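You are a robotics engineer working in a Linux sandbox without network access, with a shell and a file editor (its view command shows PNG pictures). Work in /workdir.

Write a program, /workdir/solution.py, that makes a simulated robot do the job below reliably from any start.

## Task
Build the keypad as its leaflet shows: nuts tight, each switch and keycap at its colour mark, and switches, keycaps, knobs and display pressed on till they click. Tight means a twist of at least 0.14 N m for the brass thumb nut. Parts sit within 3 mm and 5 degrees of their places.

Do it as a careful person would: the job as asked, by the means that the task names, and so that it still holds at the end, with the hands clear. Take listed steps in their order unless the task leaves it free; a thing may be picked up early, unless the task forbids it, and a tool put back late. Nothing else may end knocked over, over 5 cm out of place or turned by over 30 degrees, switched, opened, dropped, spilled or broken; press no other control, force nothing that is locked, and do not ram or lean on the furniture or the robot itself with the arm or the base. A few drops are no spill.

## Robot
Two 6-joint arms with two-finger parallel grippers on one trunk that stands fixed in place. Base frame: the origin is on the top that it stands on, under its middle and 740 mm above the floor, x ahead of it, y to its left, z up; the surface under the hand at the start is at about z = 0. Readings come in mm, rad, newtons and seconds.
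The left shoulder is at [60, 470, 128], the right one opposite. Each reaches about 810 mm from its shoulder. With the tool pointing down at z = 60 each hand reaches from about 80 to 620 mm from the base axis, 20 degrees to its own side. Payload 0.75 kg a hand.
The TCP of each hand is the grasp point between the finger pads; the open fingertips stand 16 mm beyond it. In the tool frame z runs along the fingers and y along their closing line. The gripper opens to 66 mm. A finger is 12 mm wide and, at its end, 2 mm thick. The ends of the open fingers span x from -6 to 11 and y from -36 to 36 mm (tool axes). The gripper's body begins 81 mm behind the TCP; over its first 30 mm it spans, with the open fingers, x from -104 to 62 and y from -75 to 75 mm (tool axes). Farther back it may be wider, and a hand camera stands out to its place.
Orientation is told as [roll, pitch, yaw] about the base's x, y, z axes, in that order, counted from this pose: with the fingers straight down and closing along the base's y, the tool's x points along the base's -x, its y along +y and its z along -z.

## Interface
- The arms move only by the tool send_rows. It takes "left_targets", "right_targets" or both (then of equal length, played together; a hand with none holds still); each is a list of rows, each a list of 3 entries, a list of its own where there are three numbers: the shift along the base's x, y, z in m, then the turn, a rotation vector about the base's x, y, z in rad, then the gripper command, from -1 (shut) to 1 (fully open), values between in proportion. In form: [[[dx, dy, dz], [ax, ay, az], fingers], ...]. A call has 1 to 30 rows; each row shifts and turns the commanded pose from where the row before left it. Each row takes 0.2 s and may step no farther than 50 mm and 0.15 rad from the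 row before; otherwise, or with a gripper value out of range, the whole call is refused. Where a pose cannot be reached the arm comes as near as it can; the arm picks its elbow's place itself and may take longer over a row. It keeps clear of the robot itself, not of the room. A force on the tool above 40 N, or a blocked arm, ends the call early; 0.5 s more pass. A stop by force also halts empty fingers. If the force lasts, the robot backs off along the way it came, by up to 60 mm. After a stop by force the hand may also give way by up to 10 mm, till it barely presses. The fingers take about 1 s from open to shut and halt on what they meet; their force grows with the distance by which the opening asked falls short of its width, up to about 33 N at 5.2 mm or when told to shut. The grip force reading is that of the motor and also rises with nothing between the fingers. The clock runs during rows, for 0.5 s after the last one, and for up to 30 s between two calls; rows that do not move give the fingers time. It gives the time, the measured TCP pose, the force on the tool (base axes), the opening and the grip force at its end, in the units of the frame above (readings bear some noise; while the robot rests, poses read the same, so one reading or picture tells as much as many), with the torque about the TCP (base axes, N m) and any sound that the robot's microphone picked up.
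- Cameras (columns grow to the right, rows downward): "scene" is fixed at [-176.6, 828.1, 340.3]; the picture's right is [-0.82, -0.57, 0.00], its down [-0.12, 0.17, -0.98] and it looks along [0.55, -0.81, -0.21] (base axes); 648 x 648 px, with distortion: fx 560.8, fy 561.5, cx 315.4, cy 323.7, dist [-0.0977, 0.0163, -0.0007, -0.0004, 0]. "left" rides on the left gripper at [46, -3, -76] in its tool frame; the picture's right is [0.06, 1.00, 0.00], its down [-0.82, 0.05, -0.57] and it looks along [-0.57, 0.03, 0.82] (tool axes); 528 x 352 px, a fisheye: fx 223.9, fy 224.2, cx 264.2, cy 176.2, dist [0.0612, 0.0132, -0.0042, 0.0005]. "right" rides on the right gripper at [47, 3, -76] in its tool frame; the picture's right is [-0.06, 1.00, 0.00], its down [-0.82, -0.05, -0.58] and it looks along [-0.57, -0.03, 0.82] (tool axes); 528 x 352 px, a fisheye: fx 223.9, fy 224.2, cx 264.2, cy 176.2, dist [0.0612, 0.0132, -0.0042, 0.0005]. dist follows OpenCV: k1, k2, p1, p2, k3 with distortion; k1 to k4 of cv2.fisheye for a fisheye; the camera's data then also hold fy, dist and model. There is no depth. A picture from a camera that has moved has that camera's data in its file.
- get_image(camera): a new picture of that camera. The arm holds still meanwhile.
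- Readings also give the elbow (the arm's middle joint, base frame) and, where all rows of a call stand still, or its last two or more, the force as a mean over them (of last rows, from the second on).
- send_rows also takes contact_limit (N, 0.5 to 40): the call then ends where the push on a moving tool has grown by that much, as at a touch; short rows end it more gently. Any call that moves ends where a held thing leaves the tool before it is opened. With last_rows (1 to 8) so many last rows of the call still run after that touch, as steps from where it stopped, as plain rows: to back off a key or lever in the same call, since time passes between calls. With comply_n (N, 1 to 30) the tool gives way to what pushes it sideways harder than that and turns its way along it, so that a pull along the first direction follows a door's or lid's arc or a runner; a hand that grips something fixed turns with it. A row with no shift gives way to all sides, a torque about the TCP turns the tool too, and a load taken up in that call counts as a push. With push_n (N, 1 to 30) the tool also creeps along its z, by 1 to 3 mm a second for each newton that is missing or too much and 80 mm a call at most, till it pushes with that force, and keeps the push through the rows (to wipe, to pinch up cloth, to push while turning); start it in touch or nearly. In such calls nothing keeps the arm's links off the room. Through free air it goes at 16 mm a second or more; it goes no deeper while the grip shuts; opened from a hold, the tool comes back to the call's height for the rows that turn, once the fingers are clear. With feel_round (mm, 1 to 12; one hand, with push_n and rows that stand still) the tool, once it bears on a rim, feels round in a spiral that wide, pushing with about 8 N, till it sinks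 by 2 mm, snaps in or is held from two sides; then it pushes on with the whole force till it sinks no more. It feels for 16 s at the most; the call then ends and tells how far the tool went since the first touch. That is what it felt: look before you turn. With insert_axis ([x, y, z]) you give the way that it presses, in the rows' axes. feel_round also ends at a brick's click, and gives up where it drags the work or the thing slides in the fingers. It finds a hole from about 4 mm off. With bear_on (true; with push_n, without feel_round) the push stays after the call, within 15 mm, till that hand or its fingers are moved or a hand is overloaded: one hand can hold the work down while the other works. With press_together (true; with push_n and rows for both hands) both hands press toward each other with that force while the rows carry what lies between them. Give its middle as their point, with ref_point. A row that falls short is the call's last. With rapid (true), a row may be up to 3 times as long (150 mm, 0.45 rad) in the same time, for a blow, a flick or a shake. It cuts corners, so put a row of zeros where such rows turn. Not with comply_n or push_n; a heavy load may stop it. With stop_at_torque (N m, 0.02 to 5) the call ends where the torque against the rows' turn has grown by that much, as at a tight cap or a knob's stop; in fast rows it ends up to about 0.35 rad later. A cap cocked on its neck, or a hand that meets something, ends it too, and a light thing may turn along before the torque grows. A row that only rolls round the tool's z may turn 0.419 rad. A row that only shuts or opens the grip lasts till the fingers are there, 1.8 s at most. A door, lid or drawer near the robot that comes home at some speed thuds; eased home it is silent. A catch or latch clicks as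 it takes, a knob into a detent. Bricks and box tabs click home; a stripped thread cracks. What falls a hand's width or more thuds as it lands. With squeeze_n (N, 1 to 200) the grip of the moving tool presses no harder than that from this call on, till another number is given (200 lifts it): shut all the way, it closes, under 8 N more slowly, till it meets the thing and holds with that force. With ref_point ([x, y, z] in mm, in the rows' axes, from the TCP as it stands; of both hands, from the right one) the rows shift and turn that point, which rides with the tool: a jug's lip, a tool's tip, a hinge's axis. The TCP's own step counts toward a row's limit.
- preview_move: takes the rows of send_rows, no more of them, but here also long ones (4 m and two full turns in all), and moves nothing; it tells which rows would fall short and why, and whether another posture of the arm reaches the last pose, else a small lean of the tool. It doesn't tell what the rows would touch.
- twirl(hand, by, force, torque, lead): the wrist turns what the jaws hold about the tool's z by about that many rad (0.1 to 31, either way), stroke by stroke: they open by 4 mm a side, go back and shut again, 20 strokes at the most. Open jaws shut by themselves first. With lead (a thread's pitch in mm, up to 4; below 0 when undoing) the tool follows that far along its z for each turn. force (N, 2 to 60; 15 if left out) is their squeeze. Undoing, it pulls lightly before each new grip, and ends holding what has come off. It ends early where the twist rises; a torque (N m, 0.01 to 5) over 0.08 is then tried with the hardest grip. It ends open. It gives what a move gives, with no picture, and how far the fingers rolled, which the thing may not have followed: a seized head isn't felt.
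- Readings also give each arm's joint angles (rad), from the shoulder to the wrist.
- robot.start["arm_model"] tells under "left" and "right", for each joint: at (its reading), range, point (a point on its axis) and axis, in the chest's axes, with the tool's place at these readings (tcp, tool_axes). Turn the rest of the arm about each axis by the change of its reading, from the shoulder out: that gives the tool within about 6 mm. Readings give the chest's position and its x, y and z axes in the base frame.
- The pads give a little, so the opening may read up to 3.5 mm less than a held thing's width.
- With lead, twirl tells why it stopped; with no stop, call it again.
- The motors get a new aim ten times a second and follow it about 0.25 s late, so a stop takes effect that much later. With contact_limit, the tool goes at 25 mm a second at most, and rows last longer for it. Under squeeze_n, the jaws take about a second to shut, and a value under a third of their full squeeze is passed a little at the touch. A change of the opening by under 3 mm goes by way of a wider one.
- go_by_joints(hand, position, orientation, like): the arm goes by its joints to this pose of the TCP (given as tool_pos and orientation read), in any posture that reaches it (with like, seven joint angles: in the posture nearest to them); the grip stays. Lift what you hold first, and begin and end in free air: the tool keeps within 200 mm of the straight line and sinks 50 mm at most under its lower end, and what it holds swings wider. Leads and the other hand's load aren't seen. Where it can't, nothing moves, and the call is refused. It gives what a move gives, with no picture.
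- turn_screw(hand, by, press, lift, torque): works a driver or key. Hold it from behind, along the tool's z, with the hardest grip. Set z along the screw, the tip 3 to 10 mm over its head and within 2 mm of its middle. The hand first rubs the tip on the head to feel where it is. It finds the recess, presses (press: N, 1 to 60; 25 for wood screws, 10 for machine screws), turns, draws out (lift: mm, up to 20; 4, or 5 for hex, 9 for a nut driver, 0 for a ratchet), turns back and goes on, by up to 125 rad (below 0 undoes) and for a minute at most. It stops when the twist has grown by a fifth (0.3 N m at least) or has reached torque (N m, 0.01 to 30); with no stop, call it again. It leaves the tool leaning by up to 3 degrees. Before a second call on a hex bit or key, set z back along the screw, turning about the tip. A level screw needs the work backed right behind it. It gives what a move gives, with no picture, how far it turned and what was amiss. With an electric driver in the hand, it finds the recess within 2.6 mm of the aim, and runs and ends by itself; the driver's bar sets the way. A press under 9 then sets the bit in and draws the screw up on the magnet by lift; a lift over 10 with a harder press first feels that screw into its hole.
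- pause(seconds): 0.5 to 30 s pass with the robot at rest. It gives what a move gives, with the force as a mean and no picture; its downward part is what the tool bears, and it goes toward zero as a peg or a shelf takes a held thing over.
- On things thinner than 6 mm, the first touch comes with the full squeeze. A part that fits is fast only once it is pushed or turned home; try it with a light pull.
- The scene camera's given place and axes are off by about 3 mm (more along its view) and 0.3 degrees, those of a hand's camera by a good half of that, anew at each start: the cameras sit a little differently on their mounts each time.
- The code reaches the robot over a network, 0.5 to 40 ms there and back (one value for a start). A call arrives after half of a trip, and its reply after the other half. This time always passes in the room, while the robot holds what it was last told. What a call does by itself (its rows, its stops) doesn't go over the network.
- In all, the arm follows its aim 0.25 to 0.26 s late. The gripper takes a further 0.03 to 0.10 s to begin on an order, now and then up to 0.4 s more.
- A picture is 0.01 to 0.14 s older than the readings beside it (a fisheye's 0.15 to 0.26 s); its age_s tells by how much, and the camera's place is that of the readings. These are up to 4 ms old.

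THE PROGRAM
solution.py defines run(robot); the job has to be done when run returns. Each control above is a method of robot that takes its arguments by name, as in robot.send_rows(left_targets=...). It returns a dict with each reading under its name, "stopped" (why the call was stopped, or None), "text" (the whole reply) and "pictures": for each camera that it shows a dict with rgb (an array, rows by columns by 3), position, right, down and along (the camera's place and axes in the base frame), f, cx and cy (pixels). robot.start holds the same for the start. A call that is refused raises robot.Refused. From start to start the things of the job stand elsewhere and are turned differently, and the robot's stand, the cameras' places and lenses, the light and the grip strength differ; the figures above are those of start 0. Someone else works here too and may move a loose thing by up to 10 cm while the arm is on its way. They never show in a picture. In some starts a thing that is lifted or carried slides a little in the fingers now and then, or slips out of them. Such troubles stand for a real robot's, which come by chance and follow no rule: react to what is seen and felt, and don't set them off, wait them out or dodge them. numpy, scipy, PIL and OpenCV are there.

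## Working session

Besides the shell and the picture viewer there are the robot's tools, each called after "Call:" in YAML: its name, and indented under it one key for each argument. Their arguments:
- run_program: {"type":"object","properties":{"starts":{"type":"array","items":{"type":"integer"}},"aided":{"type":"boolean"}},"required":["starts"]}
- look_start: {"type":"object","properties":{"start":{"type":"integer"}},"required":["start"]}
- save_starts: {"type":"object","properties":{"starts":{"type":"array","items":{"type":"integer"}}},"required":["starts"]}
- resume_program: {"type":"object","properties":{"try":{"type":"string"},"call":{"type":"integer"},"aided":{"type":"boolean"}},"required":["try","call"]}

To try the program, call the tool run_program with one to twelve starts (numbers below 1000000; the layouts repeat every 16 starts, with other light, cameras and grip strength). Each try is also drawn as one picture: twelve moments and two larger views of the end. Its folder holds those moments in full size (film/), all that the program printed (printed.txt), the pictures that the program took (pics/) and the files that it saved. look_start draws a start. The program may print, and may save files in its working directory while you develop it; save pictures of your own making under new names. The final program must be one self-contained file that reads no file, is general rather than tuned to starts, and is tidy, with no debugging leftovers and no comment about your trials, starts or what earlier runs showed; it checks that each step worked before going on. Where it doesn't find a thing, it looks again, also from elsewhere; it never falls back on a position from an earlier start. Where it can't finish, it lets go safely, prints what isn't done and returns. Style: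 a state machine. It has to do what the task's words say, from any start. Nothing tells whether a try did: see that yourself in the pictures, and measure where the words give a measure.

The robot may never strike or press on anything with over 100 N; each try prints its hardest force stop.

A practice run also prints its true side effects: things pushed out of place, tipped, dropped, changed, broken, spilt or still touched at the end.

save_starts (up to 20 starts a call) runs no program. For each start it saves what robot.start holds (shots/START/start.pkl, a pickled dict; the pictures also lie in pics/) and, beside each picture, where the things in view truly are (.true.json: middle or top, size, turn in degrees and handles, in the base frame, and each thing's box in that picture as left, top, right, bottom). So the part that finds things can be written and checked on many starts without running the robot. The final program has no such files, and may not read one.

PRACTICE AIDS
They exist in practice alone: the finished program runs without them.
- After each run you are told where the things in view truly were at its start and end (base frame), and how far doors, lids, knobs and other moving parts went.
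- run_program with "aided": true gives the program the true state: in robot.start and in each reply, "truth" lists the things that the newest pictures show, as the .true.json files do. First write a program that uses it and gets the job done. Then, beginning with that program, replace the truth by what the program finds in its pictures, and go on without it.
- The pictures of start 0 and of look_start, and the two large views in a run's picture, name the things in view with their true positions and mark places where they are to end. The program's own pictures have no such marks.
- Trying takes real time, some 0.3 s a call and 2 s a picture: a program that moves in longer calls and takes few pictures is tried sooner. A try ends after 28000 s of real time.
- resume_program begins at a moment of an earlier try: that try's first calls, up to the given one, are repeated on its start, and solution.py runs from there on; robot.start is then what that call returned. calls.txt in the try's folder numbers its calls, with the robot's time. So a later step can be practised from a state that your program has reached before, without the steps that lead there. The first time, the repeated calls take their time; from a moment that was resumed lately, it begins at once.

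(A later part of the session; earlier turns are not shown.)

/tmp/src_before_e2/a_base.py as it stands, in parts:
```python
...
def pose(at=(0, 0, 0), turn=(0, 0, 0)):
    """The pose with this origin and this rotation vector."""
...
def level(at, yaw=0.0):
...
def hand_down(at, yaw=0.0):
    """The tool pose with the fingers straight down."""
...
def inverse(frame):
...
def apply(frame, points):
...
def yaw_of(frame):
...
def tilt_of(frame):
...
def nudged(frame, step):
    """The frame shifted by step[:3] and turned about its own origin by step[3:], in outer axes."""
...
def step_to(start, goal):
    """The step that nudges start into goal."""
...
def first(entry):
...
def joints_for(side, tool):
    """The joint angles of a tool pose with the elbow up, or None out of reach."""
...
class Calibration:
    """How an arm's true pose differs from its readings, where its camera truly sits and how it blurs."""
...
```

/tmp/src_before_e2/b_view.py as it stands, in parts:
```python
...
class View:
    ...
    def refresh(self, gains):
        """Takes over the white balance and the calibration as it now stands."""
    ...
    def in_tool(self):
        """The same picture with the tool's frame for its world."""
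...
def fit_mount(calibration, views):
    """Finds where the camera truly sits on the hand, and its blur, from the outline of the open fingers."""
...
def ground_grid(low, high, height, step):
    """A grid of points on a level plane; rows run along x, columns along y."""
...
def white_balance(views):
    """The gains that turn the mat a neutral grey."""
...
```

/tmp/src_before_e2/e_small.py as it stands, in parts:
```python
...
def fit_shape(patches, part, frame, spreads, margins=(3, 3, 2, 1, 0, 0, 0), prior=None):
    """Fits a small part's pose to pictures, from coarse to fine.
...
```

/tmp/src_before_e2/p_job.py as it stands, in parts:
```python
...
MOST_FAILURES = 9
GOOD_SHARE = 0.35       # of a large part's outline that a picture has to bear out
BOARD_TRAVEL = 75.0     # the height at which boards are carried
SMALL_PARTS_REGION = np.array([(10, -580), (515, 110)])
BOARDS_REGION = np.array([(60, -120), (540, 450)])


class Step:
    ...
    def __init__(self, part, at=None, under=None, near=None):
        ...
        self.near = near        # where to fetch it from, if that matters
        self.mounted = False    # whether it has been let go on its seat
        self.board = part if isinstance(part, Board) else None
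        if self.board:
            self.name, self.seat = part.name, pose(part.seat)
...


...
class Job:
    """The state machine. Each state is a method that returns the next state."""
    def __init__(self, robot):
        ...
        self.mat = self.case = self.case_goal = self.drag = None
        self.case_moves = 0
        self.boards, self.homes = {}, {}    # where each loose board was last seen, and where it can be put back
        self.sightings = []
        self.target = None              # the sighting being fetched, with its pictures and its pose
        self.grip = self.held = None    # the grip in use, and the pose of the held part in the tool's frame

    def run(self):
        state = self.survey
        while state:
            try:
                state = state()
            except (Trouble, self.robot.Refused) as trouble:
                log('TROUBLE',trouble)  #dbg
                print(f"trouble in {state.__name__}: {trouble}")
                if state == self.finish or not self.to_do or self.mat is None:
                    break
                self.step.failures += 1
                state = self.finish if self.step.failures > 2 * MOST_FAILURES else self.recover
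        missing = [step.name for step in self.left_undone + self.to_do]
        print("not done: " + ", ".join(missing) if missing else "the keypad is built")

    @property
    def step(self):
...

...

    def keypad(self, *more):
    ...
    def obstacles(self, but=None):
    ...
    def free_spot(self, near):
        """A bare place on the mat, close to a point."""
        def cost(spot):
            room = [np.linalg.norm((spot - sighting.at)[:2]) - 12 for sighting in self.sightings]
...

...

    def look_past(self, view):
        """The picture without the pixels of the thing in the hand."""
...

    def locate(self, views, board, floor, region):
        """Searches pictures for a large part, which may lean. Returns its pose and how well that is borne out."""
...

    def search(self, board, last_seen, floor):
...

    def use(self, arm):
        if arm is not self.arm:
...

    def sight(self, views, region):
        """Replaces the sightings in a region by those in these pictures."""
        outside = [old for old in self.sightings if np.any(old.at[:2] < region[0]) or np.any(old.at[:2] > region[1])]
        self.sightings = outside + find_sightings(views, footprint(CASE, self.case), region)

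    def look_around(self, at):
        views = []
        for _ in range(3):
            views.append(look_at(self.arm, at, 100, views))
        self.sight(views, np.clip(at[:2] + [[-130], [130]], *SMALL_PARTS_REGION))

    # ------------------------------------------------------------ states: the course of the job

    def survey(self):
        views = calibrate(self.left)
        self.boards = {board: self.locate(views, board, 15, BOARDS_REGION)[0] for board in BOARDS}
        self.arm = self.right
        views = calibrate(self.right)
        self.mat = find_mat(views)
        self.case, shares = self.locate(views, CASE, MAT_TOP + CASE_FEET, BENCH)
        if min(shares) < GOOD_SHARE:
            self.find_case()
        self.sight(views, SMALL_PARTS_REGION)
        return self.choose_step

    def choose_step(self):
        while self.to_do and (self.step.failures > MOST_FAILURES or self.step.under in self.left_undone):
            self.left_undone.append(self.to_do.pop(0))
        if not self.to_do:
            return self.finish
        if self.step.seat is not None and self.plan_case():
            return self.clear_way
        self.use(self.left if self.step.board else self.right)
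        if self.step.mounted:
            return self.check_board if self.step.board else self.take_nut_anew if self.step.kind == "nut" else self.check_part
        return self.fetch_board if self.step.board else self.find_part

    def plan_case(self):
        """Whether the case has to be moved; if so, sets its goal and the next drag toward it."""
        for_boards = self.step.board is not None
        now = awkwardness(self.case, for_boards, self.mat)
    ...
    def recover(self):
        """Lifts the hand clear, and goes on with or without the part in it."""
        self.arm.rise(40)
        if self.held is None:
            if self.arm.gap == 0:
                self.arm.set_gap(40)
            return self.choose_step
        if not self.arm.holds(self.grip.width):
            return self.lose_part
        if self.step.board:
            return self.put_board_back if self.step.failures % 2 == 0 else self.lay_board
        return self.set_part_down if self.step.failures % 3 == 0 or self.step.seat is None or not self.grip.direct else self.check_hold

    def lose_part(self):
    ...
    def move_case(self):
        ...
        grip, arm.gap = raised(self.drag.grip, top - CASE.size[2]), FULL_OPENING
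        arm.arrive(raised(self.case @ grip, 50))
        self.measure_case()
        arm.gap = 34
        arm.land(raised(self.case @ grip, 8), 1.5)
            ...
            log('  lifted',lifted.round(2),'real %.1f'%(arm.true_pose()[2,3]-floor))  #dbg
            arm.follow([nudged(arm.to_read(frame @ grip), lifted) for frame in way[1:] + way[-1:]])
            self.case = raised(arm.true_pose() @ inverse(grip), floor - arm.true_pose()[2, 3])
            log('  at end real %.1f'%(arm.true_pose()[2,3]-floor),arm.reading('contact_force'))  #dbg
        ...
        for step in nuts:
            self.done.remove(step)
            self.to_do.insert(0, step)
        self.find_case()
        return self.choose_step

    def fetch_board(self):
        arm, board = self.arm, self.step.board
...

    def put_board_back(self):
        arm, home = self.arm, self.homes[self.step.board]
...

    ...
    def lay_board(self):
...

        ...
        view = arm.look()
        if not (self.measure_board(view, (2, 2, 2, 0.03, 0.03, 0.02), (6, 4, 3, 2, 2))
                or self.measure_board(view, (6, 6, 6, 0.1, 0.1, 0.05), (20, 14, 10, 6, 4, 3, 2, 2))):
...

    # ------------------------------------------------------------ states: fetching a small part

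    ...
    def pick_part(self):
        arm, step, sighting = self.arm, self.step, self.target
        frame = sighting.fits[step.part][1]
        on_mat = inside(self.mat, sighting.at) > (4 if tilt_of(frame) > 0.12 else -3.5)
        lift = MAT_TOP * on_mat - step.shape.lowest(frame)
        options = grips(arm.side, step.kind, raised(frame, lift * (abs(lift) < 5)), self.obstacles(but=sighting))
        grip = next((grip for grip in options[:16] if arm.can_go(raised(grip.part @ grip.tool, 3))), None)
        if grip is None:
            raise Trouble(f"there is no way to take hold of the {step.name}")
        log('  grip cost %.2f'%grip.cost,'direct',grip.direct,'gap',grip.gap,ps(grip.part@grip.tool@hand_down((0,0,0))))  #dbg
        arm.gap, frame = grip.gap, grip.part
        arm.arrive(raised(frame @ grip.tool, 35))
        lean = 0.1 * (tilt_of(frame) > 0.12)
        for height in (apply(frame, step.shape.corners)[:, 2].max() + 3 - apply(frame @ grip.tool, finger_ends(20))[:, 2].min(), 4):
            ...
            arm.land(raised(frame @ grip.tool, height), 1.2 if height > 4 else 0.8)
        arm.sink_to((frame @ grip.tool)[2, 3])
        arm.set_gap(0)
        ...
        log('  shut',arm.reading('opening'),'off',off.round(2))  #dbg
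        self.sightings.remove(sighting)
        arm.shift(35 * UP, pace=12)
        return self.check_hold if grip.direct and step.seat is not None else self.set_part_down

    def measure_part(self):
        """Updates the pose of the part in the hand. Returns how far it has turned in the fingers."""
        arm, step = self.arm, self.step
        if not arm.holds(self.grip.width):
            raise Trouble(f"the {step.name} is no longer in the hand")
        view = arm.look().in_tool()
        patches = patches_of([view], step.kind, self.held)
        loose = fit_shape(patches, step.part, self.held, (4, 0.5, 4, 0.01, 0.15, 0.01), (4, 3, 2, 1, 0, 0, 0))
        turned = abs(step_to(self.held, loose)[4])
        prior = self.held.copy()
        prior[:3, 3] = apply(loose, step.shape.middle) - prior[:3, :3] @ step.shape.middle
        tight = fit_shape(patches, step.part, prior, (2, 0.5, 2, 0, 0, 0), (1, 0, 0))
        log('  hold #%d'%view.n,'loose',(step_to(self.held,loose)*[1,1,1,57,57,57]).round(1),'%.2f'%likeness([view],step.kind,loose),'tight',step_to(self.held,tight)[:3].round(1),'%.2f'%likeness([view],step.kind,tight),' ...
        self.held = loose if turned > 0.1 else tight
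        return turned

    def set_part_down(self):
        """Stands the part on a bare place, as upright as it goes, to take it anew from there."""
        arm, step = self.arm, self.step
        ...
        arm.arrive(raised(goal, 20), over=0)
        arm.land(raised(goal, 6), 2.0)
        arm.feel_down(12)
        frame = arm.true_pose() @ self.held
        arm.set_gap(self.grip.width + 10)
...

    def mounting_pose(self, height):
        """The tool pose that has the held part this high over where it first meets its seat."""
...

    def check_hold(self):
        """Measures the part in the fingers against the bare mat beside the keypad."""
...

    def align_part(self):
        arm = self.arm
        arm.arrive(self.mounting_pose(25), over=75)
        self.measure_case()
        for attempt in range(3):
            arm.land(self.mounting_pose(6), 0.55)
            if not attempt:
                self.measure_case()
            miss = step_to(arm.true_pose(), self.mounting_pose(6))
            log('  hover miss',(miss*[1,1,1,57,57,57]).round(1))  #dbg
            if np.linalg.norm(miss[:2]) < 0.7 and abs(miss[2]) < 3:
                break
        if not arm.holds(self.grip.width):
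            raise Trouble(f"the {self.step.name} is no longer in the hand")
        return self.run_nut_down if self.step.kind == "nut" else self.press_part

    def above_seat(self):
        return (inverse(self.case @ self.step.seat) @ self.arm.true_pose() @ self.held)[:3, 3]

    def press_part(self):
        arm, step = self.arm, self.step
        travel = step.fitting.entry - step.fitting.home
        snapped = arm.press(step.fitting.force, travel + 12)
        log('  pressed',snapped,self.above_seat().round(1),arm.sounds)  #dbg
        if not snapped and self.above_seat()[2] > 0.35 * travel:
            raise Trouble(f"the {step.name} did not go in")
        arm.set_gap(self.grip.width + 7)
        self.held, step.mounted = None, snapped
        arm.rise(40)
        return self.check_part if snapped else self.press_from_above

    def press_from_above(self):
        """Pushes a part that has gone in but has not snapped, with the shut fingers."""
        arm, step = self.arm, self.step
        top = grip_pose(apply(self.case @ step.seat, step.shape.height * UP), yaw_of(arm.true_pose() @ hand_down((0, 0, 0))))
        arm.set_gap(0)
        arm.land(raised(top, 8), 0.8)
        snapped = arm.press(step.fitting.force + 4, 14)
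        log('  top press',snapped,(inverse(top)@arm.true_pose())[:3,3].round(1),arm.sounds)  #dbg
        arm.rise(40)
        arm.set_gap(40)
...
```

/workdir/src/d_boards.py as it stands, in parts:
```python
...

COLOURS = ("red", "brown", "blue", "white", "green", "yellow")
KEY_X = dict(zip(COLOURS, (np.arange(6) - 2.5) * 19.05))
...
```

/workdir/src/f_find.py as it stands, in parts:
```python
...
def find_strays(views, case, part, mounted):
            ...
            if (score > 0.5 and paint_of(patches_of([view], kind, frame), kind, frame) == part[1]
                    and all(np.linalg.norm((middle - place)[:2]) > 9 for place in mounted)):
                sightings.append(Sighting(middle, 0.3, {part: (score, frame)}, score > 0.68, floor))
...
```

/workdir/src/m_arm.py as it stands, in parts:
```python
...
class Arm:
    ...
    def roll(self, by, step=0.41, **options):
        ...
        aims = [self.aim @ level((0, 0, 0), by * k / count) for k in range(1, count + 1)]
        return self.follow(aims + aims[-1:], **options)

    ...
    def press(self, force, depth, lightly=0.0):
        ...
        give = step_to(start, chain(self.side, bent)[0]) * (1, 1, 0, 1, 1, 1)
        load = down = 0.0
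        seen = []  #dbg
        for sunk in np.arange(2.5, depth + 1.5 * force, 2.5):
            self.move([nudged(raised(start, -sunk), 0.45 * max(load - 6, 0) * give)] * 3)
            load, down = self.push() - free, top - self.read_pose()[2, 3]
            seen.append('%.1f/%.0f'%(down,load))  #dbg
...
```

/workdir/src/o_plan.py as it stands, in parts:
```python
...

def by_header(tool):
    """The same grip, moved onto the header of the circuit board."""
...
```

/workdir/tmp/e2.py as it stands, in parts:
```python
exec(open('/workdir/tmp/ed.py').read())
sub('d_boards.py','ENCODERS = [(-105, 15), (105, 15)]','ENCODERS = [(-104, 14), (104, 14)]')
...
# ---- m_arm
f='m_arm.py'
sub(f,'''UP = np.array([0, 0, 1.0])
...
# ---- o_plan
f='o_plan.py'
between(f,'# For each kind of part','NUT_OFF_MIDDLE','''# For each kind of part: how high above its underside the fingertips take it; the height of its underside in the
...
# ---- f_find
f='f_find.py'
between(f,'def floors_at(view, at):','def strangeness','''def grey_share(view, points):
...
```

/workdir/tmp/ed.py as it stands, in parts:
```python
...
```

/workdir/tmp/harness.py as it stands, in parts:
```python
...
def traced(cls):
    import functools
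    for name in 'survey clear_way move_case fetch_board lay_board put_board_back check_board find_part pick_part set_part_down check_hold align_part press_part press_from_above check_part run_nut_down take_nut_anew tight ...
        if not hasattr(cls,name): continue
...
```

```bash
cd /workdir; cat > tmp/e3.py <<'EOF'
exec(open('/workdir/tmp/ed.py').read())
f='m_arm.py'
sub(f,'''        load = down = 0.0
''','''        load = 0.0
''')
sub(f,'''            self.move([nudged(raised(start, -sunk), 0.45 * max(load - 6, 0) * give)] * 3)
''','''            if self.follow([nudged(raised(start, -sunk), 0.45 * max(load - 6, 0) * give)] * 3):
                return
''')
sub(f,"return self.follow(aims + aims[-1:], **options)","return self.follow(aims + aims[-1:] * 2, **options)")
sub('f_find.py',"> 9 for place in mounted","> 10 for place in mounted")

f='p_job.py'
sub(f,'''BOARD_TRAVEL = 75.0     # the height at which boards are carried
''','''BOARD_TRAVEL = 75.0     # the height at which boards are carried
BOARD_FLOORS = (17, 4, 29)      # about how high a loose board lies: on the rack, on the bench, on the studs
NEAR, WIDE = (6, 4, 3, 2, 2), (16, 12, 8, 6, 4, 3, 2, 2)    # how far edges are sought, in pixels, round by round
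''')
sub(f,'''        self.mounted = False    # whether it has been let go on its seat
''','''        self.mounted = False    # whether it has been let go on its seat
        self.twists = []        # what a nut has borne in each stroke
''')
sub(f,'''        self.case_moves = 0
''','''        self.case_moves = 0
        self.case_seen = 0.0            # when a picture last bore out both the sides and the ends of the case
        self.surveyed = False
''')
between(f,'    def run(self):','    @property','''    def run(self):
        state = self.survey
        while state:
            try:
                state = state()
            except Exception as trouble:
                log('TROUBLE',trouble,'' if isinstance(trouble,Trouble) else __import__('traceback').format_exc())  #dbg
                print(f"trouble in {state.__name__}: {trouble}")
                if state == self.finish or not self.to_do:
                    break
                self.step.failures += 1
                state = self.finish if self.step.failures > 2 * MOST_FAILURES else self.recover
        missing = [step.name for step in self.left_undone + self.to_do]
        print("not done: " + ", ".join(missing) if missing else "the keypad is built")

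''')
between(f,'        def cost(spot):','    def look_past','''        boards = [footprint(CASE, self.case)] + [footprint(board, frame) for board, frame in self.boards.items()]

        def cost(spot):
            room = [np.linalg.norm((spot - sighting.at)[:2]) - 12 for sighting in self.sightings]
            room += [-inside(corners, spot) for corners in boards]
            room += [inside(self.mat, spot), 540 - reach_of("right", spot)]
            return shortfall(np.array(room) / 42) + np.linalg.norm((spot - near)[:2]) / 600

        return min(ground_grid((210, -370), (440, 10), MAT_TOP, 12.0).reshape(-1, 3), key=cost)

''')
between(f,'    def locate(self','    def use(self, arm):','''    def search(self, board, last_seen, floors):
        """Looks for a large part where it was last seen, then all over the arm's side. Returns its pose."""
        self.arm.gap = self.arm.gap if self.held is not None else FULL_OPENING
        for all_over in (False, True):
            views = [self.look_past(view) for view in look_from(self.arm, SURVEYS[self.arm.side] * all_over)]
            at = (locate(views, board, floors, BENCH)[0] if all_over else last_seen)[:3, 3]
            views = []
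            for _ in range(4):
                views.append(self.look_past(look_at(self.arm, at, 105, views)))
                frame, shares = locate(views, board, floors, at[:2] + [[-170], [170]])
                if min(shares) > GOOD_SHARE and len(views) > 1:
                    return frame
                if shares[0] > GOOD_SHARE:
                    at = (at + frame[:3, 3]) / 2
                elif len(views) > 1:
                    break
        raise Trouble(f"the {board.name} is not to be seen")

    def find_case(self):
        self.case = self.search(self.keypad(), self.case, [MAT_TOP + CASE_FEET])
        self.case_seen = self.arm.reply["time"]

    def measure_case(self, views):
        """Updates the case's pose from these pictures. Its ends, which may glare, need not show every time."""
        views, now = [self.look_past(copy(view)) for view in views], self.arm.reply["time"]
        rounds = [(4, NEAR, True), (4, WIDE, True)] + [(1.5, NEAR, False)] * (now < self.case_seen + 90)
        for lengthwise, reaches, with_ends in rounds:
            frame, (sides, ends) = follow_outlines(views, self.keypad(), level(self.case[:3, 3], yaw_of(self.case)),
                                                   (lengthwise, 4, 3, 0.006, 0.006, 0.03), reaches)
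            log('  case #%d'%views[-1].n,ps(frame),'by',(inverse(self.case)@frame)[:3,3].round(1),'%.2f %.2f'%(sides,ends),*follow_outlines.last)  #dbg
            if sides > GOOD_SHARE and (ends > GOOD_SHARE or not with_ends):
                self.case, self.case_seen = frame, now if with_ends else self.case_seen
                return
        self.arm.rise(30)
        self.find_case()
        raise Trouble("the case was not where it had been")

''')
between(f,'    def sight(self, views, region):','    def choose_step(self):','''    def sight(self, views, region):
        """Replaces the sightings in a region by those in these pictures, the wanted part on the keypad included."""
        self.sightings = [old for old in self.sightings if np.any(old.at[:2] < region[0]) or np.any(old.at[:2] > region[1])]
        self.sightings += find_sightings(views, footprint(CASE, self.case), region)
        if self.done and not self.step.board:
            alike = [step.seat[:3, 3] for step in self.done if not step.board and step.part[1] == self.step.part[1]]
            alike += [CIRCUIT.seat + (*at, 0) for at in ENCODERS]
            self.sightings += find_strays(views, self.case, self.step.part, apply(self.case, alike))

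    def look_around(self, at):
        views = []
        for _ in range(3):
            views.append(look_at(self.arm, at, 100, views))
        self.sight(views, np.clip(at[:2] + [[-130], [130]], *SMALL_PARTS_REGION))

    def seen_on_seat(self, view):
        """Whether the part shows on its seat, in this picture or else in one from elsewhere."""
        step, views = self.step, [view]
        while True:
            self.measure_case(views[-1:])
            seat = self.case @ step.seat
            score, frame = Matcher(views[-1], apply(seat, step.shape.middle), step.shape, 6).match(seat)
            log('  on seat %.2f'%score,(inverse(seat)@frame)[:2,3].round(1),paint_of(patches_of(views[-1:],step.kind,frame),step.kind,frame))  #dbg
            seen = score > 0.45 and np.linalg.norm(step_to(seat, frame)[:2]) < 4.5
            if seen or len(views) > 1:
                return seen
            views.append(look_at(self.arm, seat[:3, 3], 55, views))

    # ------------------------------------------------------------ states: the course of the job

    def survey(self):
        """Calibrates both arms and notes where the boards, the mat, the case and the small parts lie."""
        self.arm = self.left
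        views = calibrate(self.left)
        self.boards = {board: locate(views, board, BOARD_FLOORS[:2], BOARDS_REGION)[0] for board in BOARDS}
        self.arm = self.right
        views = calibrate(self.right)
        self.mat = find_mat(views)
        self.case, shares = locate(views, CASE, [MAT_TOP + CASE_FEET], BENCH)
        if min(shares) < GOOD_SHARE:
            self.find_case()
        self.sight(views, SMALL_PARTS_REGION)
        align(self.right, views, touch_mat(self.right, [self.free_spot(near) for near in TOUCH_PLACES]))
        self.mat, self.surveyed = find_mat(views), True
        if min(shares) > GOOD_SHARE:
            self.case = follow_outlines(views, CASE, self.case, (8, 8, 10, 0.01, 0.01, 0.05), WIDE)[0]
        log('  case after touches',ps(self.case))  #dbg
        return self.choose_step

''')
sub(f,'''            return self.finish
        if self.step.seat is not None and self.plan_case():''','''            return self.finish
        if not self.surveyed:
            return self.survey
        if self.step.seat is not None and self.plan_case():''')
sub(f,'''            return self.check_board if self.step.board else self.take_nut_anew if self.step.kind == "nut" else self.check_part
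        return self.fetch_board if self.step.board else self.find_part
''','''            return self.check_board if self.step.board else self.check_part
        return self.find_board if self.step.board else self.find_part
''')
# move_case
sub(f,'''        arm.arrive(raised(self.case @ grip, 50))
        self.measure_case()
''','''        arm.arrive(raised(self.case @ grip, 50))
        self.measure_case([arm.look()])
''')
sub(f,'''            arm.follow([nudged(arm.to_read(frame @ grip), lifted) for frame in way[1:] + way[-1:]])
''','''            stopped = arm.follow([nudged(arm.to_read(frame @ grip), lifted) for frame in way[1:] + way[-1:]])
            for _ in range(3):
                short = step_to(arm.true_pose(), way[-1] @ grip)[:2]
                if not stopped and np.linalg.norm(short) > 5:
                    stopped = arm.shift(np.clip(short, -20, 20), pace=6, rest=2)
''')
sub(f,'''            self.done.remove(step)
            self.to_do.insert(0, step)
''','''            step.twists = []
            self.done.remove(step)
            self.to_do.insert(0, step)
''')
between(f,'    def fetch_board(self):','    def put_board_back(self):','''    def find_board(self):
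        """Takes a close look at the case and at the board, and chooses the grip."""
        arm, board = self.arm, self.step.board
        arm.gap = FULL_OPENING
        if self.step.failures:
            self.boards[board] = self.search(board, self.boards[board], BOARD_FLOORS)
        lying, seat = self.boards[board], self.case @ self.step.seat
        if board is DAMPER and np.sin(yaw_of(lying)) > 0:
            lying = lying @ level((0, 0, 0), np.pi)
        tool = min(board_grips(), key=lambda grip: strain(arm.side, lying @ grip) + strain(arm.side, seat @ grip)
                   + reach_of(arm.side, (seat @ grip)[:3, 3]) / 500)
        # A board that has come to lie on the case hides it; it goes back to its place first.
        on_case = beside_case(self.case, apply(lying, board.rim)).min() < 3 and board in self.homes
        if not on_case:
            arm.go(board_view(seat, tool))
            self.measure_case([arm.look()])
        arm.arrive(board_view(lying, tool))
        view = arm.look()
        lying, shares = follow_outlines([view], board, lying, (6, 6, 4, 0.1, 0.02, 0.05), WIDE[1:])
        log('  board #%d'%view.n,ps(lying),shares.round(2),*follow_outlines.last)  #dbg
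        if min(shares) < 0.7 * GOOD_SHARE:
            raise Trouble(f"the {board.name} is not where it had been")
        away = 0 if on_case else away_from_mat(view, board, lying)
        if not on_case and (away or board not in self.homes):
            self.homes[board] = lying @ pose((0, 24 * away, 0))
        if board is CIRCUIT and (on_case or away):
            self.grip = Grip(0, lying, by_header(tool), 5, 18, False)
        else:
            self.grip = Grip(0, lying, tool, board.size[1], board.size[1] + 14, not on_case)
        return self.pick_board

    def pick_board(self):
        arm, grip = self.arm, self.grip
        tool = grip.part @ grip.tool
        arm.gap = min(grip.gap, FULL_OPENING)
        arm.land(raised(tool, 10), 1.2)
        if grip.direct and grip.part[2, 3] > RACK_TOP - 5:
            arm.sink_to(tool[2, 3])
        else:
            arm.feel_down(arm.true_pose()[2, 3] - tool[2, 3])
        arm.set_gap(0)
        log('  shut',arm.reading('opening'),(inverse(tool)@arm.true_pose())[:3,3].round(1))  #dbg
        if not arm.holds(grip.width):
            arm.set_gap(grip.gap)
            raise Trouble(f"the fingers missed the {self.step.name}")
        self.held = inverse(arm.true_pose()) @ grip.part
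        arm.shift(40 * UP, pace=10)
        return self.lay_board if grip.direct else self.put_board_back

''')
sub(f,'''        if self.step.board:
            return self.put_board_back if self.step.failures % 2 == 0 else self.lay_board
        return self.set_part_down if self.step.failures % 3 == 0 or self.step.seat is None or not self.grip.direct else self.check_hold
''','''        take_anew = self.step.failures % 3 == 0 or self.step.seat is None or not self.grip.direct
        if self.step.board:
            return self.put_board_back if take_anew else self.lay_board
        return self.set_part_down if take_anew else self.check_hold
''')
between(f,'        if not (self.measure_board(view, (2, 2, 2','    # ------------------------------------------------------------ states: fetching','''        if not (self.measure_board(view, (2, 2, 2, 0.03, 0.03, 0.02), NEAR)
                or self.measure_board(view, (6, 6, 6, 0.1, 0.1, 0.05), (20,) + WIDE)):
            raise Trouble(f"the {step.name} has shifted in the fingers")
        hover = STUD_TOP - step.seat[2, 3] + 5
        for _ in range(4):
            arm.land(goal(hover), 0.6)
            view = arm.look()
            self.measure_board(view, (1, 1, 1.5, 0.01, 0.015, 0.01), NEAR)
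            self.measure_case([view])
            log('  holes',self.hole_misses().round(1).tolist())  #dbg
            if np.linalg.norm(self.hole_misses()[:, :2], axis=1).max() < 1.0:
                break
        # Beside the circuit board there is no room for a finger below the top of the rim.
        arm.sink_to(goal(9.5 if step.board is CIRCUIT else 2)[2, 3])
        if step.board is not CIRCUIT:
            self.measure_board(arm.look(), (2, 2, 2, 0.03, 0.05, 0.02), NEAR)
            log('  holes sunk',self.hole_misses().round(1).tolist())  #dbg
            if self.hole_misses()[:, 2].max() > -1.5:
                raise Trouble(f"the {step.name} did not go over the studs")
        arm.set_gap(self.grip.width + 8)
        self.held, step.mounted = None, True
        arm.rise(45)
        return self.check_board

    def hole_misses(self):
        """Where the holes of the board in the hand are, each counted from the top of its stud."""
        studs = np.array([(x, STUD_Y, STUD_TOP) for x in STUD_X])
        holes = (studs - self.step.seat[:3, 3]) * (1, 1, 0)
        return apply(inverse(self.case) @ self.arm.true_pose() @ self.held, holes) - studs

    def check_board(self):
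        """Looks whether the board lies flat on its seat, judged against the case in the same picture."""
        arm, step = self.arm, self.step
        self.boards[step.board] = self.case @ step.seat
        arm.gap, step.mounted = FULL_OPENING, False
        arm.go(board_view(self.case @ step.seat, self.grip.tool), over=0)
        view, below = arm.look(), self.keypad()
        below.blocks = self.keypad(step).blocks
        case, shares = follow_outlines([view], below, self.case, (4, 4, 3, 0.006, 0.006, 0.03))
        log('  case under it',(inverse(self.case)@case)[:3,3].round(1),shares.round(2),*follow_outlines.last)  #dbg
        self.case = case if shares[0] > GOOD_SHARE else self.case
        frame, shares = follow_outlines([view], step.board, self.case @ step.seat, (3, 3, 3, 0.03, 0.03, 0.02))
        off = step_to(self.case @ step.seat, frame)
        log('  laid #%d'%view.n,ps(inverse(self.case@step.seat)@frame),shares.round(2),*follow_outlines.last)  #dbg
        if min(shares) < 0.7 * GOOD_SHARE or np.linalg.norm(off[:3] / (3, 3, 4)) > 1 or np.linalg.norm(off[3:]) > 0.045:
            raise Trouble(f"the {step.name} does not lie on its seat")
        del self.boards[step.board]
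        return self.step_done

''')
between(f,'        frame = sighting.fits[step.part][1]\n','        grip = next(','''        frame = sighting.fits[step.part][1]
        upright, lowest = tilt_of(frame) < 0.16, step.shape.lowest(frame)
        frame = level(frame[:3, 3], yaw_of(frame)) if upright else frame
        # On the bench, the floor tells the height better than the pictures do.
        lift = MAT_TOP * (inside(self.mat, sighting.at) + lowest > 0.5) - step.shape.lowest(frame)
        if not sighting.floor and (upright or abs(lift) < 5):
            frame = raised(frame, lift)
        options = grips(arm.side, step.kind, frame, self.obstacles(but=sighting))
''')
between(f,'        lean = 0.1 * (tilt_of','        arm.sink_to((frame @ grip.tool)','''        lean, standing = 0.1 * (not upright), upright and not sighting.floor
        spreads = (3, 3, 3 * (not standing), lean, lean, max(lean, 0.15 * bool(step.shape.period)))
        clear = apply(frame, step.shape.corners)[:, 2].max() + 3 - apply(frame @ grip.tool, finger_ends(20))[:, 2].min()
        for height in (clear, 4):
            sighting.views = ([] if standing else sighting.views) + [arm.look()]
            frame = fit_shape(patches_of(sighting.views, step.kind, frame), step.part, frame, spreads, (3, 2, 1, 0, 0))
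            score = likeness(sighting.views[-1:], step.kind, frame)
            log('  pre #%d'%sighting.views[-1].n,ps(frame),'%.2f'%score)  #dbg
            if score < 0.3:
                raise Trouble(f"the {step.name} has moved")
            arm.land(raised(frame @ grip.tool, height), 1.2 if height > 4 else 0.8)
''')
sub(f,'''        self.sightings.remove(sighting)
''','''        self.sightings = [other for other in self.sightings if np.linalg.norm((other.at - sighting.at)[:2]) > 12]
''')
between(f,'    def measure_part(self):','    def set_part_down(self):','''    def measure_part(self):
        """Updates the pose of the part in the hand. One picture tells little of its depth and lean."""
        arm, step = self.arm, self.step
        if not arm.holds(self.grip.width):
            raise Trouble(f"the {step.name} is no longer in the hand")
        view = arm.look().in_tool()
        patches = patches_of([view], step.kind, self.held)
        frame = fit_shape(patches, step.part, self.held, (4, 0.5, 4, 0.01, 0.15, 0.01), (4, 3, 2, 1, 0, 0, 0))
        loose = frame  #dbg
        if abs(step_to(self.held, frame)[4]) < 0.2:
            before, after = (apply(entry, step.shape.middle) - view.camera[:3, 3] for entry in (self.held, frame))
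            slid = abs(after[2] - before[2]) > 3
            shift = after * (1 if slid else before[2] / after[2]) - before
            frame = fit_shape(patches, step.part, pose(shift) @ self.held, (2, 0.5, 2 * slid, 0, 0, 0), (1, 0, 0))
        log('  hold #%d'%view.n,'loose',(step_to(self.held,loose)*[1,1,1,57,57,57]).round(1),'%.2f'%likeness([view],step.kind,loose),'taken',step_to(self.held,frame)[:3].round(1),'%.2f'%likeness([view],step.kind,frame),'at',frame[:3,3].round(1))  #dbg
        self.held = frame

''')
sub(f,'''        arm.land(raised(goal, 6), 2.0)
        arm.feel_down(12)
''','''        arm.land(raised(goal, 10), 2.0)
        arm.feel_down(18)
''')
between(f,'    def align_part(self):',None,'''    def align_part(self):
        """Looks at the seat and brings the part close over it."""
        arm = self.arm
        arm.arrive(self.mounting_pose(30) @ pose((-30, 0, 0)), over=75)
        overview = arm.look()
        self.measure_case([overview])
        for attempt in range(3):
            arm.land(self.mounting_pose(6), 0.55)
            if not attempt:
                self.measure_case([overview, arm.look()])
            miss = step_to(arm.true_pose(), self.mounting_pose(6))
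            log('  hover miss',(miss*[1,1,1,57,57,57]).round(1))  #dbg
            if np.linalg.norm(miss[:2]) < 0.7 and abs(miss[2]) < 3:
                break
        if not arm.holds(self.grip.width):
            raise Trouble(f"the {self.step.name} is no longer in the hand")
        return self.start_nut if self.step.kind == "nut" else self.press_part

    def above_seat(self):
        return (inverse(self.case @ self.step.seat) @ self.arm.true_pose() @ self.held)[:3, 3]

    def press_part(self):
        """Presses the part on until it clicks; where it bears on a rim, the hand feels round for the way in."""
        arm, step = self.arm, self.step
        arm.sounds, found = "", step.fitting.found - step.fitting.home
        arm.press(step.fitting.force, self.above_seat()[2] + 6, lightly=self.above_seat()[2] - found)
        log('  pressed',arm.clicked(),self.above_seat().round(1))  #dbg
        if not arm.clicked() and self.above_seat()[2] > found and arm.holds(self.grip.width):
            arm.feel_round(step.fitting.force)
            log('  felt round',arm.clicked(),self.above_seat().round(1))  #dbg
        if not arm.clicked() and (self.above_seat()[2] > found or step.kind == "cap" or not arm.holds(self.grip.width)):
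            raise Trouble(f"the {step.name} did not go in")
        arm.set_gap(self.grip.width + 7)
        self.held = None
        arm.rise(45)
        step.mounted = arm.clicked()
        return self.check_part if step.mounted else self.press_from_above

    def press_from_above(self):
        """Pushes a part that has gone in but has not clicked, with the shut fingers."""
        arm, step = self.arm, self.step
        yaw = yaw_of(arm.true_pose() @ hand_down((0, 0, 0)))
        top = grip_pose(apply(self.case @ step.seat, step.shape.height * UP), yaw)
        arm.set_gap(0)
        arm.land(raised(top, 10), 0.8)
        arm.press(step.fitting.force + 4, 18)
        log('  top press',arm.clicked(),(inverse(top)@arm.true_pose())[:3,3].round(1))  #dbg
        arm.rise(40)
        arm.set_gap(40)
        step.mounted = arm.clicked()
        return self.check_part if step.mounted else self.take_back

    def take_back(self):
        """The part is not home, so it counts as a loose part that lies on the keypad."""
        step = self.step
        frame, step.mounted, step.twists = self.case @ step.seat, False, []
        self.sightings.append(Sighting(apply(frame, step.shape.middle), 0.5, {step.part: (0.76, frame)}, True, frame[2, 3]))
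        raise Trouble(f"the {step.name} is not home")

    def over_seat(self, height):
        """The tool pose that has the fingertips around the seat, this high above it."""
        seat = self.step.seat
        return grip_pose(apply(self.case @ seat, height * UP), yaw_of(self.case) + np.pi * (seat[0, 3] < 0))

    def check_part(self):
        """Looks whether the part that was let go is on its seat."""
        self.arm.gap = 40
        self.arm.go(self.over_seat(48) @ pose((-15, 0, 0)), over=75)
        if not self.seen_on_seat(self.arm.look()):
            return self.take_back
        return self.take_nut_anew if self.step.kind == "nut" else self.step_done

    # ------------------------------------------------------------ states: the nuts

    def start_nut(self):
        """Sets the nut onto the stud and loosens the grip."""
        arm = self.arm
        if not arm.feel_down(11):
            raise Trouble("the nut did not meet the stud")
        log('  on stud',self.above_seat().round(1))  #dbg
        if np.linalg.norm(self.above_seat()[:2]) > 1.3 and self.step.failures < 4:
            raise Trouble("the nut came down beside the stud's middle")
        self.held, self.step.mounted = None, True
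        arm.set_gap(0, 15)
        return self.run_nut_down

    def regrip_nut(self, squeeze):
        """Opens the fingers, rolls back, and shuts them again around the stud. Returns whether they hold the nut."""
        arm = self.arm
        arm.set_gap(28)
        between_tips = apply(arm.true_pose(), (FINGER_MIDDLE - NUT_OFF_MIDDLE, 0, FINGERTIP))
        off = apply(self.case @ self.step.seat, 5.5 * UP) - between_tips
        arm.shift(np.clip(0.4 * off, -2, 2))
        arm.roll_to(-2.2)
        arm.set_gap(0, squeeze)
        log('    regrip off',off.round(1),'op',arm.reading('opening'))  #dbg
        return arm.holds(self.step.shape.size[0])

    def leave_nut(self):
        self.arm.set_gap(32)
        self.arm.rise(45)

    def run_nut_down(self):
        """Turns the nut with a light grip until it goes hard."""
        for _ in range(14):
            if self.arm.roll_to(2.5, stop_at_torque=0.1) or not self.regrip_nut(15):
                break
        self.leave_nut()
        return self.check_part

    def take_nut_anew(self):
        """Centres the open fingers around the nut."""
        arm, around = self.arm, self.over_seat(4) @ pose((NUT_OFF_MIDDLE, 0, 0))
        arm.gap = 32
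        arm.arrive(raised(around, 20), over=0.1)
        arm.land(raised(around, 3), 0.8)
        arm.sink_to(around[2, 3])
        return self.tighten_nut

    def twist_nut(self, idle):
        """One short stroke. Returns the highest twist that the nut has borne, beyond the wrist's idle twist."""
        twists = []
        while len(twists) < 5 and self.arm.sure_of_aim and max(twists, default=0) < TIGHT + 0.05:
            self.arm.roll(0.2, 0.1)
            twists.append(self.arm.twist() - idle)
        log('    twists',np.round(twists,2),'idle %.2f'%idle)  #dbg
        return max(twists, default=0)

    def tighten_nut(self):
        """Turns the nut with the hardest grip until it has twice borne more than the twist asked for."""
        arm, step, idle = self.arm, self.step, []
        for _ in range(3):
            arm.roll(0.1)
            idle.append(arm.twist())
        for stroke in range(6):
            if not arm.sure_of_aim or not self.regrip_nut(200):
                break
            step.twists.append(self.twist_nut(np.mean(idle)))
            if sorted([0] + step.twists)[-2] > TIGHT + (0.03 if len(step.twists) < 6 else 0.01):
                self.leave_nut()
                return self.step_done
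            if stroke and max(step.twists[-2:]) < 0.06 and step.failures < MOST_FAILURES and self.regrip_nut(15):
                step.failures, step.twists = step.failures + 1, []
                return self.run_nut_down
        bare_stud = stroke == 0 and arm.reading("opening") < 8
        self.leave_nut()
        if bare_stud:
            return self.take_back
        raise Trouble("the nut is not tight yet")


def run(robot):
    Job(robot).run()
''')
sub('o_plan.py','''def by_header(tool):''','''def board_view(frame, tool):
    """The tool pose from which to look at a board that is taken or laid down with this grip."""
    return raised(frame @ tool @ pose((40, 0, 0)), 42)


def by_header(tool):''')
open('/workdir/src/d_boards.py','a').write('''

def locate(views, board, floors, region):
    """Searches pictures for a large part, which may lean. Returns its pose and how well that is borne out."""
    leans = board in BOARDS
    spreads, found = (8, 8, 10, 0.45 if leans else 0.01, 0.05 if leans else 0.01, 0.05), []
    for floor in floors:
        seed = search_board(views, board, floor, region)[1]
        for roll, yaw in product((0, 0.45, -0.45) if leans else (0,), (0, np.pi)):
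            frame = seed @ level((0, 0, 0), yaw) @ pose(turn=(roll, 0, 0))
            found.append(follow_outlines(views, board, frame, spreads, (12, 8, 6, 4, 3, 2, 2)))
            if min(found[-1][1]) > 0.55:
                log('  locate',board.name,len(found),ps(found[-1][0]),found[-1][1].round(2))  #dbg
                return found[-1]
    log('  locate (poor)',board.name,*[x if x.ndim==1 else ps(x) for x in max(found, key=lambda entry: min(entry[1]))])  #dbg
    return max(found, key=lambda entry: min(entry[1]))
''')
EOF
python3 tmp/e3.py && echo ok; sed -i "s/'survey clear_way move_case fetch_board lay_board/'survey clear_way move_case find_board pick_board start_nut lay_board/" tmp/harness.py; grep -n "measure_case()\|self.locate\|fetch_board\|snapped" src/*.py
```

```text
ok
src/m_arm.py:136:        """Whether something has snapped in and has not popped out again."""
```

```bash
cd /workdir; cat > tmp/e4.py <<'EOF'
exec(open('/workdir/tmp/ed.py').read())
between('d_boards.py','        for roll, yaw in product(',None,'''        for roll in (0, 0.45, -0.45) if leans else (0,):
            found += [follow_outlines(views, board, seed @ level((0, 0, 0), yaw) @ pose(turn=(roll, 0, 0)), spreads, WIDE[1:])
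                      for yaw in (0, np.pi)]
            frame, shares = max(found, key=lambda entry: min(entry[1]))
            if min(shares) > 0.55:
                log('  locate',board.name,len(found),ps(frame),shares.round(2))  #dbg
                return frame, shares
    log('  locate (poor)',board.name,ps(frame),shares.round(2))  #dbg
    return frame, shares
''')
sub('d_boards.py','''COLOURS = ("red",''','''NEAR, WIDE = (6, 4, 3, 2, 2), (16, 12, 8, 6, 4, 3, 2, 2)    # how far edges are sought, in pixels, round by round
COLOURS = ("red",''')
f='p_job.py'
sub(f,'''NEAR, WIDE = (6, 4, 3, 2, 2), (16, 12, 8, 6, 4, 3, 2, 2)    # how far edges are sought, in pixels, round by round
''','')
between(f,'    def mounting_pose(self, height):','    def check_hold(self):','''    def at_seat(self, tool, height):
        """This tool pose, given in the part's frame, with the part this high over its seat and either way round."""
        # The camera sees the case best when it looks from the middle toward the nearer end.
        seat, side = self.step.seat, self.arm.side
        tools = [self.case @ seat @ level((0, 0, 0), np.pi * (seat[0, 3] < 0) + turn) @ tool for turn in (0, np.pi)]
        return raised(tools[strain(side, tools[0]) > strain(side, tools[1]) + 0.4], height)

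    def mounting_pose(self, height):
        """The tool pose that has the held part this high over where it first meets its seat."""
        return self.at_seat(inverse(self.held), self.step.fitting.entry - self.step.fitting.home + height)

''')
between(f,'    def over_seat(self, height):','    def check_part(self):','')
sub(f,"self.arm.go(self.over_seat(48) @ pose((-15, 0, 0)), over=75)","self.arm.go(self.at_seat(grip_pose((0, 0, 0)) @ pose((-15, 0, 0)), 48), over=75)")
sub(f,"arm, around = self.arm, self.over_seat(4) @ pose((NUT_OFF_MIDDLE, 0, 0))","arm, around = self.arm, self.at_seat(grip_pose((0, 0, 0)) @ pose((NUT_OFF_MIDDLE, 0, 0)), self.step.fitting.tips)")
sub(f,'''        self.arm.rise(40)
        if self.held is None:
            if self.arm.gap == 0:
                self.arm.set_gap(40)
            return self.choose_step
''','''        if self.held is None and self.arm.gap == 0:
            self.arm.set_gap(36)
        self.arm.rise(40)
        if self.held is None:
            return self.choose_step
''')
sub(f,"arm.feel_down(arm.true_pose()[2, 3] - tool[2, 3])","arm.feel_down(arm.true_pose()[2, 3] - tool[2, 3] + 2)")
EOF
python3 tmp/e4.py
cat > tmp/build.py <<'EOF'
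"""python3 tmp/build.py [out]: concatenates src into one file and checks it."""
import glob,sys,ast,builtins,re,symtable
out=sys.argv[1] if len(sys.argv)>1 else '/workdir/tmp/final.py'
s=''.join(l for f in sorted(glob.glob('/workdir/src/[a-y]_*.py')) for l in open(f) if not l.rstrip().endswith('#dbg'))
open(out,'w').write(s);T=symtable.symtable(s,out,'exec');G={x.get_name() for x in T.get_symbols() if x.is_assigned() or x.is_imported() or x.is_namespace()}
used=set()
def walk(t):
    for x in t.get_symbols():
        if x.is_referenced() and (x.is_global() or t is T):
            used.add(x.get_name())
            if x.get_name() not in G and not hasattr(builtins,x.get_name()): print('UNDEFINED',x.get_name(),'in',t.get_name())
        if t.get_type()=='function' and x.is_local() and not x.is_referenced() and not x.is_parameter() and x.get_name()!='_' and not any(x.get_name() in [y.get_name() for y in c.get_symbols()] for c in t.get_children()): print('unused local',x.get_name(),'in',t.get_name())
    for c in t.get_children(): walk(c)
walk(T);print('unused globals',sorted(G-used-{'run'}))
tree=ast.parse(s);attrs={n.attr for n in ast.walk(tree) if isinstance(n,ast.Attribute) and isinstance(n.ctx,ast.Load)}
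stored={n.attr for n in ast.walk(tree) if isinstance(n,ast.Attribute) and isinstance(n.ctx,ast.Store)}
meth={m.name for c in tree.body if isinstance(c,ast.ClassDef) for m in c.body if isinstance(m,ast.FunctionDef)}
print('unused methods',sorted(m for m in meth-attrs if not m.startswith('__')),'unused attributes',sorted(stored-attrs))
own={n.attr for n in ast.walk(tree) if isinstance(n,ast.Attribute) and isinstance(n.ctx,ast.Load) and (isinstance(n.value,ast.Name) and n.value.id in('self','arm','step','sighting','view') or isinstance(n.value,ast.Attribute) and n.value.attr in('arm','step'))}
print('unknown attributes',sorted(own-meth-stored))
print(len(s.split('\n')),'lines; over 125:',[i+1 for i,l in enumerate(s.split('\n')) if len(l)>125])
EOF
python3 tmp/build.py
cat > tmp/t1.py <<'EOF'
exec(open('/workdir/tmp/dev.py').read())
for run in ('027_start14','027_start7','027_start2'):
    V=[v for v in recs(run).values() if v.tag.startswith('survey') and v.calibration.side=='left']
    last=[v for v in recs(run).values() if v.calibration.side=='left' and not v.tag.startswith('survey')][0]
    for v in V:
        v.calibration=last.calibration; g=last.rgb[100,200]/np.maximum(last.raw[100,200],1); v.refresh(g)
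    t=time.process_time()
    for b in BOARDS: locate(V,b,BOARD_FLOORS[:2],BOARDS_REGION)
    print(run,len(V),'cpu',time.process_time()-t)
R=recs('027_start14')
for n,v in R.items():
    if v.tag.startswith('fetch_board') and n in(86,88,89,90,100,101,102,112,113,114):
        F,s=follow_outlines([v],CIRCUIT,level((151,178.4,-1),np.radians(-89.6)),(6,6,4,.1,.02,.05),WIDE[1:]);print(n,ps(F),s,away_from_mat(v,CIRCUIT,F))
EOF
python3 tmp/t1.py
```

```text
unused local colour in align_views
unused local usable in align_views
unused local trial_cameras in along
unused local trial_points in along
unused local trial in misses
unused local spreads in locate
unused local seed in locate
unused local roll in locate
unused local group in __init__
unused local ring in clear_views
unused local hue in paint_of
unused local shape in patches_of
unused local shape in likeness
unused local fingers in rows
unused local camera in look_at
unused local width in grips
unused local cost in grips
unused local direct in grips
unused local sign in genexpr
unused local lifted in move_case
unused local seat in at_seat
unused globals []
unused methods [] unused attributes []
unknown attributes ['SPREADS']
2344 lines; over 125: [516, 630, 1519, 1531, 1539, 1617, 1639, 1868]
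  locate circuit board 8 [150.  178.1  -0.6] [  1.5  -0.4 -89.6] [0.78 0.67]
  locate damper 2 [326.9 296.2  20.1] [-0.7  0.3 91. ] [0.82 0.87]
  locate switch plate 2 [390.7 297.3  19.8] [ -0.9  -0.2 -88.9] [0.66 0.71]
027_start14 12 cpu 16.691228438
  locate circuit board 2 [486.9  87.9   9.2] [-11.5  -1.2 -96.7] [0.84 0.58]
  locate damper 2 [328.6 296.   20.4] [  0.7  -0.2 -89. ] [0.8  0.88]
  locate switch plate 2 [391.9 297.1  21. ] [ -0.3  -0.2 -88.8] [0.72 0.68]
027_start7 12 cpu 9.987815529999999
  locate (poor) circuit board [253.2 285.5  20. ] [ -0.9  -0.2 -87.4] [0.72 0.54]
  locate damper 2 [334.9 289.1  20.4] [-1.5  0.2 92.6] [0.84 0.72]
  locate switch plate 2 [398.5 291.8  21. ] [ -0.1  -0.2 -87.4] [0.76 0.65]
027_start2 12 cpu 23.322596144000002
88 [151.  178.4  -1. ] [  0.    0.  -89.6] [0. 0.] 0
90 [151.3 178.2  -1.2] [ -1.5  -0.3 -89.6] [0.92 0.78] -1.0
```

```bash
cd /workdir; sed -i 's/if min(shares) > 0.55:/if min(shares) > 0.48:/' src/d_boards.py; cat > tmp/t2.py <<'EOF'
exec(open('/workdir/tmp/dev.py').read())
import cProfile,pstats
R=recs('027_start13')
class A: pass
def go():
  for side in('left','right'):
    V=[v for v in R.values() if v.tag.startswith('survey') and v.calibration.side==side][:len(SURVEYS[side])]
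    a=A();a.side=side;a.calibration=Calibration(side)
    for v in V: v.calibration=a.calibration
    t=time.process_time();fit_mount(a.calibration,V);a.gains=white_balance(V)
    for v in V: v.refresh(a.gains)
    align(a,V);print('align',time.process_time()-t);t=time.process_time()
    if side=='left':
        for b in BOARDS: locate(V,b,BOARD_FLOORS[:2],BOARDS_REGION)
        print('boards',time.process_time()-t)
    else:
        mat=find_mat(V);case,s=locate(V,CASE,[10],BENCH);print('case',time.process_time()-t);t=time.process_time()
        S=find_sightings(V,footprint(CASE,case),SMALL_PARTS_REGION);print('sight',len(S),time.process_time()-t);t=time.process_time()
        T=[joints_for(side,a.calibration.to_read(grip_pose(p+(0,0,8+d)))) for p,d in zip(TOUCH_PLACES,(2,3,3,2))]
        align(a,V,T);print('align2',time.process_time()-t)
cProfile.run('go()','/tmp/prof');pstats.Stats('/tmp/prof').sort_stats('tottime').print_stats(12)
EOF
python3 tmp/t2.py 2>&1 | cut -c1-170 | grep -v "^$"
```

```text
  aligned left 0.67 [-0.    0.01  0.19  1.47  0.16 -1.59  0.55  0.12 -0.04  0.  ] [-0.   0.  -0.3  6.5] touches [] -> []
align 3.6477081530000004
  locate circuit board 2 [246.9 294.1  20. ] [ -0.8  -0.1 -89.5] [0.95 0.61]
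  locate damper 2 [328.  294.2  20. ] [-0.4  0.  90.5] [0.87 0.86]
  locate switch plate 2 [391.5 294.7  19.8] [ -1.1   0.2 -89.2] [0.79 0.72]
boards 14.553549334
  aligned right 0.75 [ 0.    0.22 -1.15 -0.36 -0.66 -0.34  0.11 -0.19 -0.08  0.15] [-0.2  1.2  0.2  0.4  0.1 -0.7  1.4] touches [] -> []
align 9.24196156
  locate case 2 [211.3 -46.5   9.8] [   1.4    0.9 -179.9] [0.76 0.69]
case 5.979233471999997
sight 25 16.739635106
  aligned right 0.75 [ 0.    0.41 -1.16 -0.38 -0.65 -0.33  0.12 -0.28  0.04  0.34] [-1.2 -0.8 -1.8 -1.6 -2.  -2.5  0.4] touches [2. 3. 3. 2.] -> [ 0.1  0.   0.  -0. ]
align2 5.240560039999998
Tue Dec 22 01:06:49 2026    /tmp/prof
         4433255 function calls (4433159 primitive calls) in 51.164 seconds
   Ordered by: internal time
   List reduced from 510 to 12 due to restriction <12>
   ncalls  tottime  percall  cumtime  percall filename:lineno(function)
      810    7.716    0.010    7.716    0.010 {filter2D}
    75333    5.467    0.000    9.844    0.000 /workdir/src/b_view.py:97(project)
     3806    3.373    0.001    3.373    0.001 {matchTemplate}
    70056    2.458    0.000    2.458    0.000 {method 'reduce' of 'numpy.ufunc' objects}
   129559    1.695    0.000    1.695    0.000 {Rodrigues}
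    78670    1.327    0.000    4.562    0.000 /workdir/src/b_view.py:94(_bent)
    28369    1.230    0.000    1.230    0.000 {remap}
      308    1.193    0.004    2.585    0.008 /workdir/src/c_align.py:11(colour_mask)
    11424    1.168    0.000    4.235    0.000 /workdir/src/a_base.py:105(chain)
   129559    0.896    0.000    3.703    0.000 /workdir/src/a_base.py:21(pose)
```

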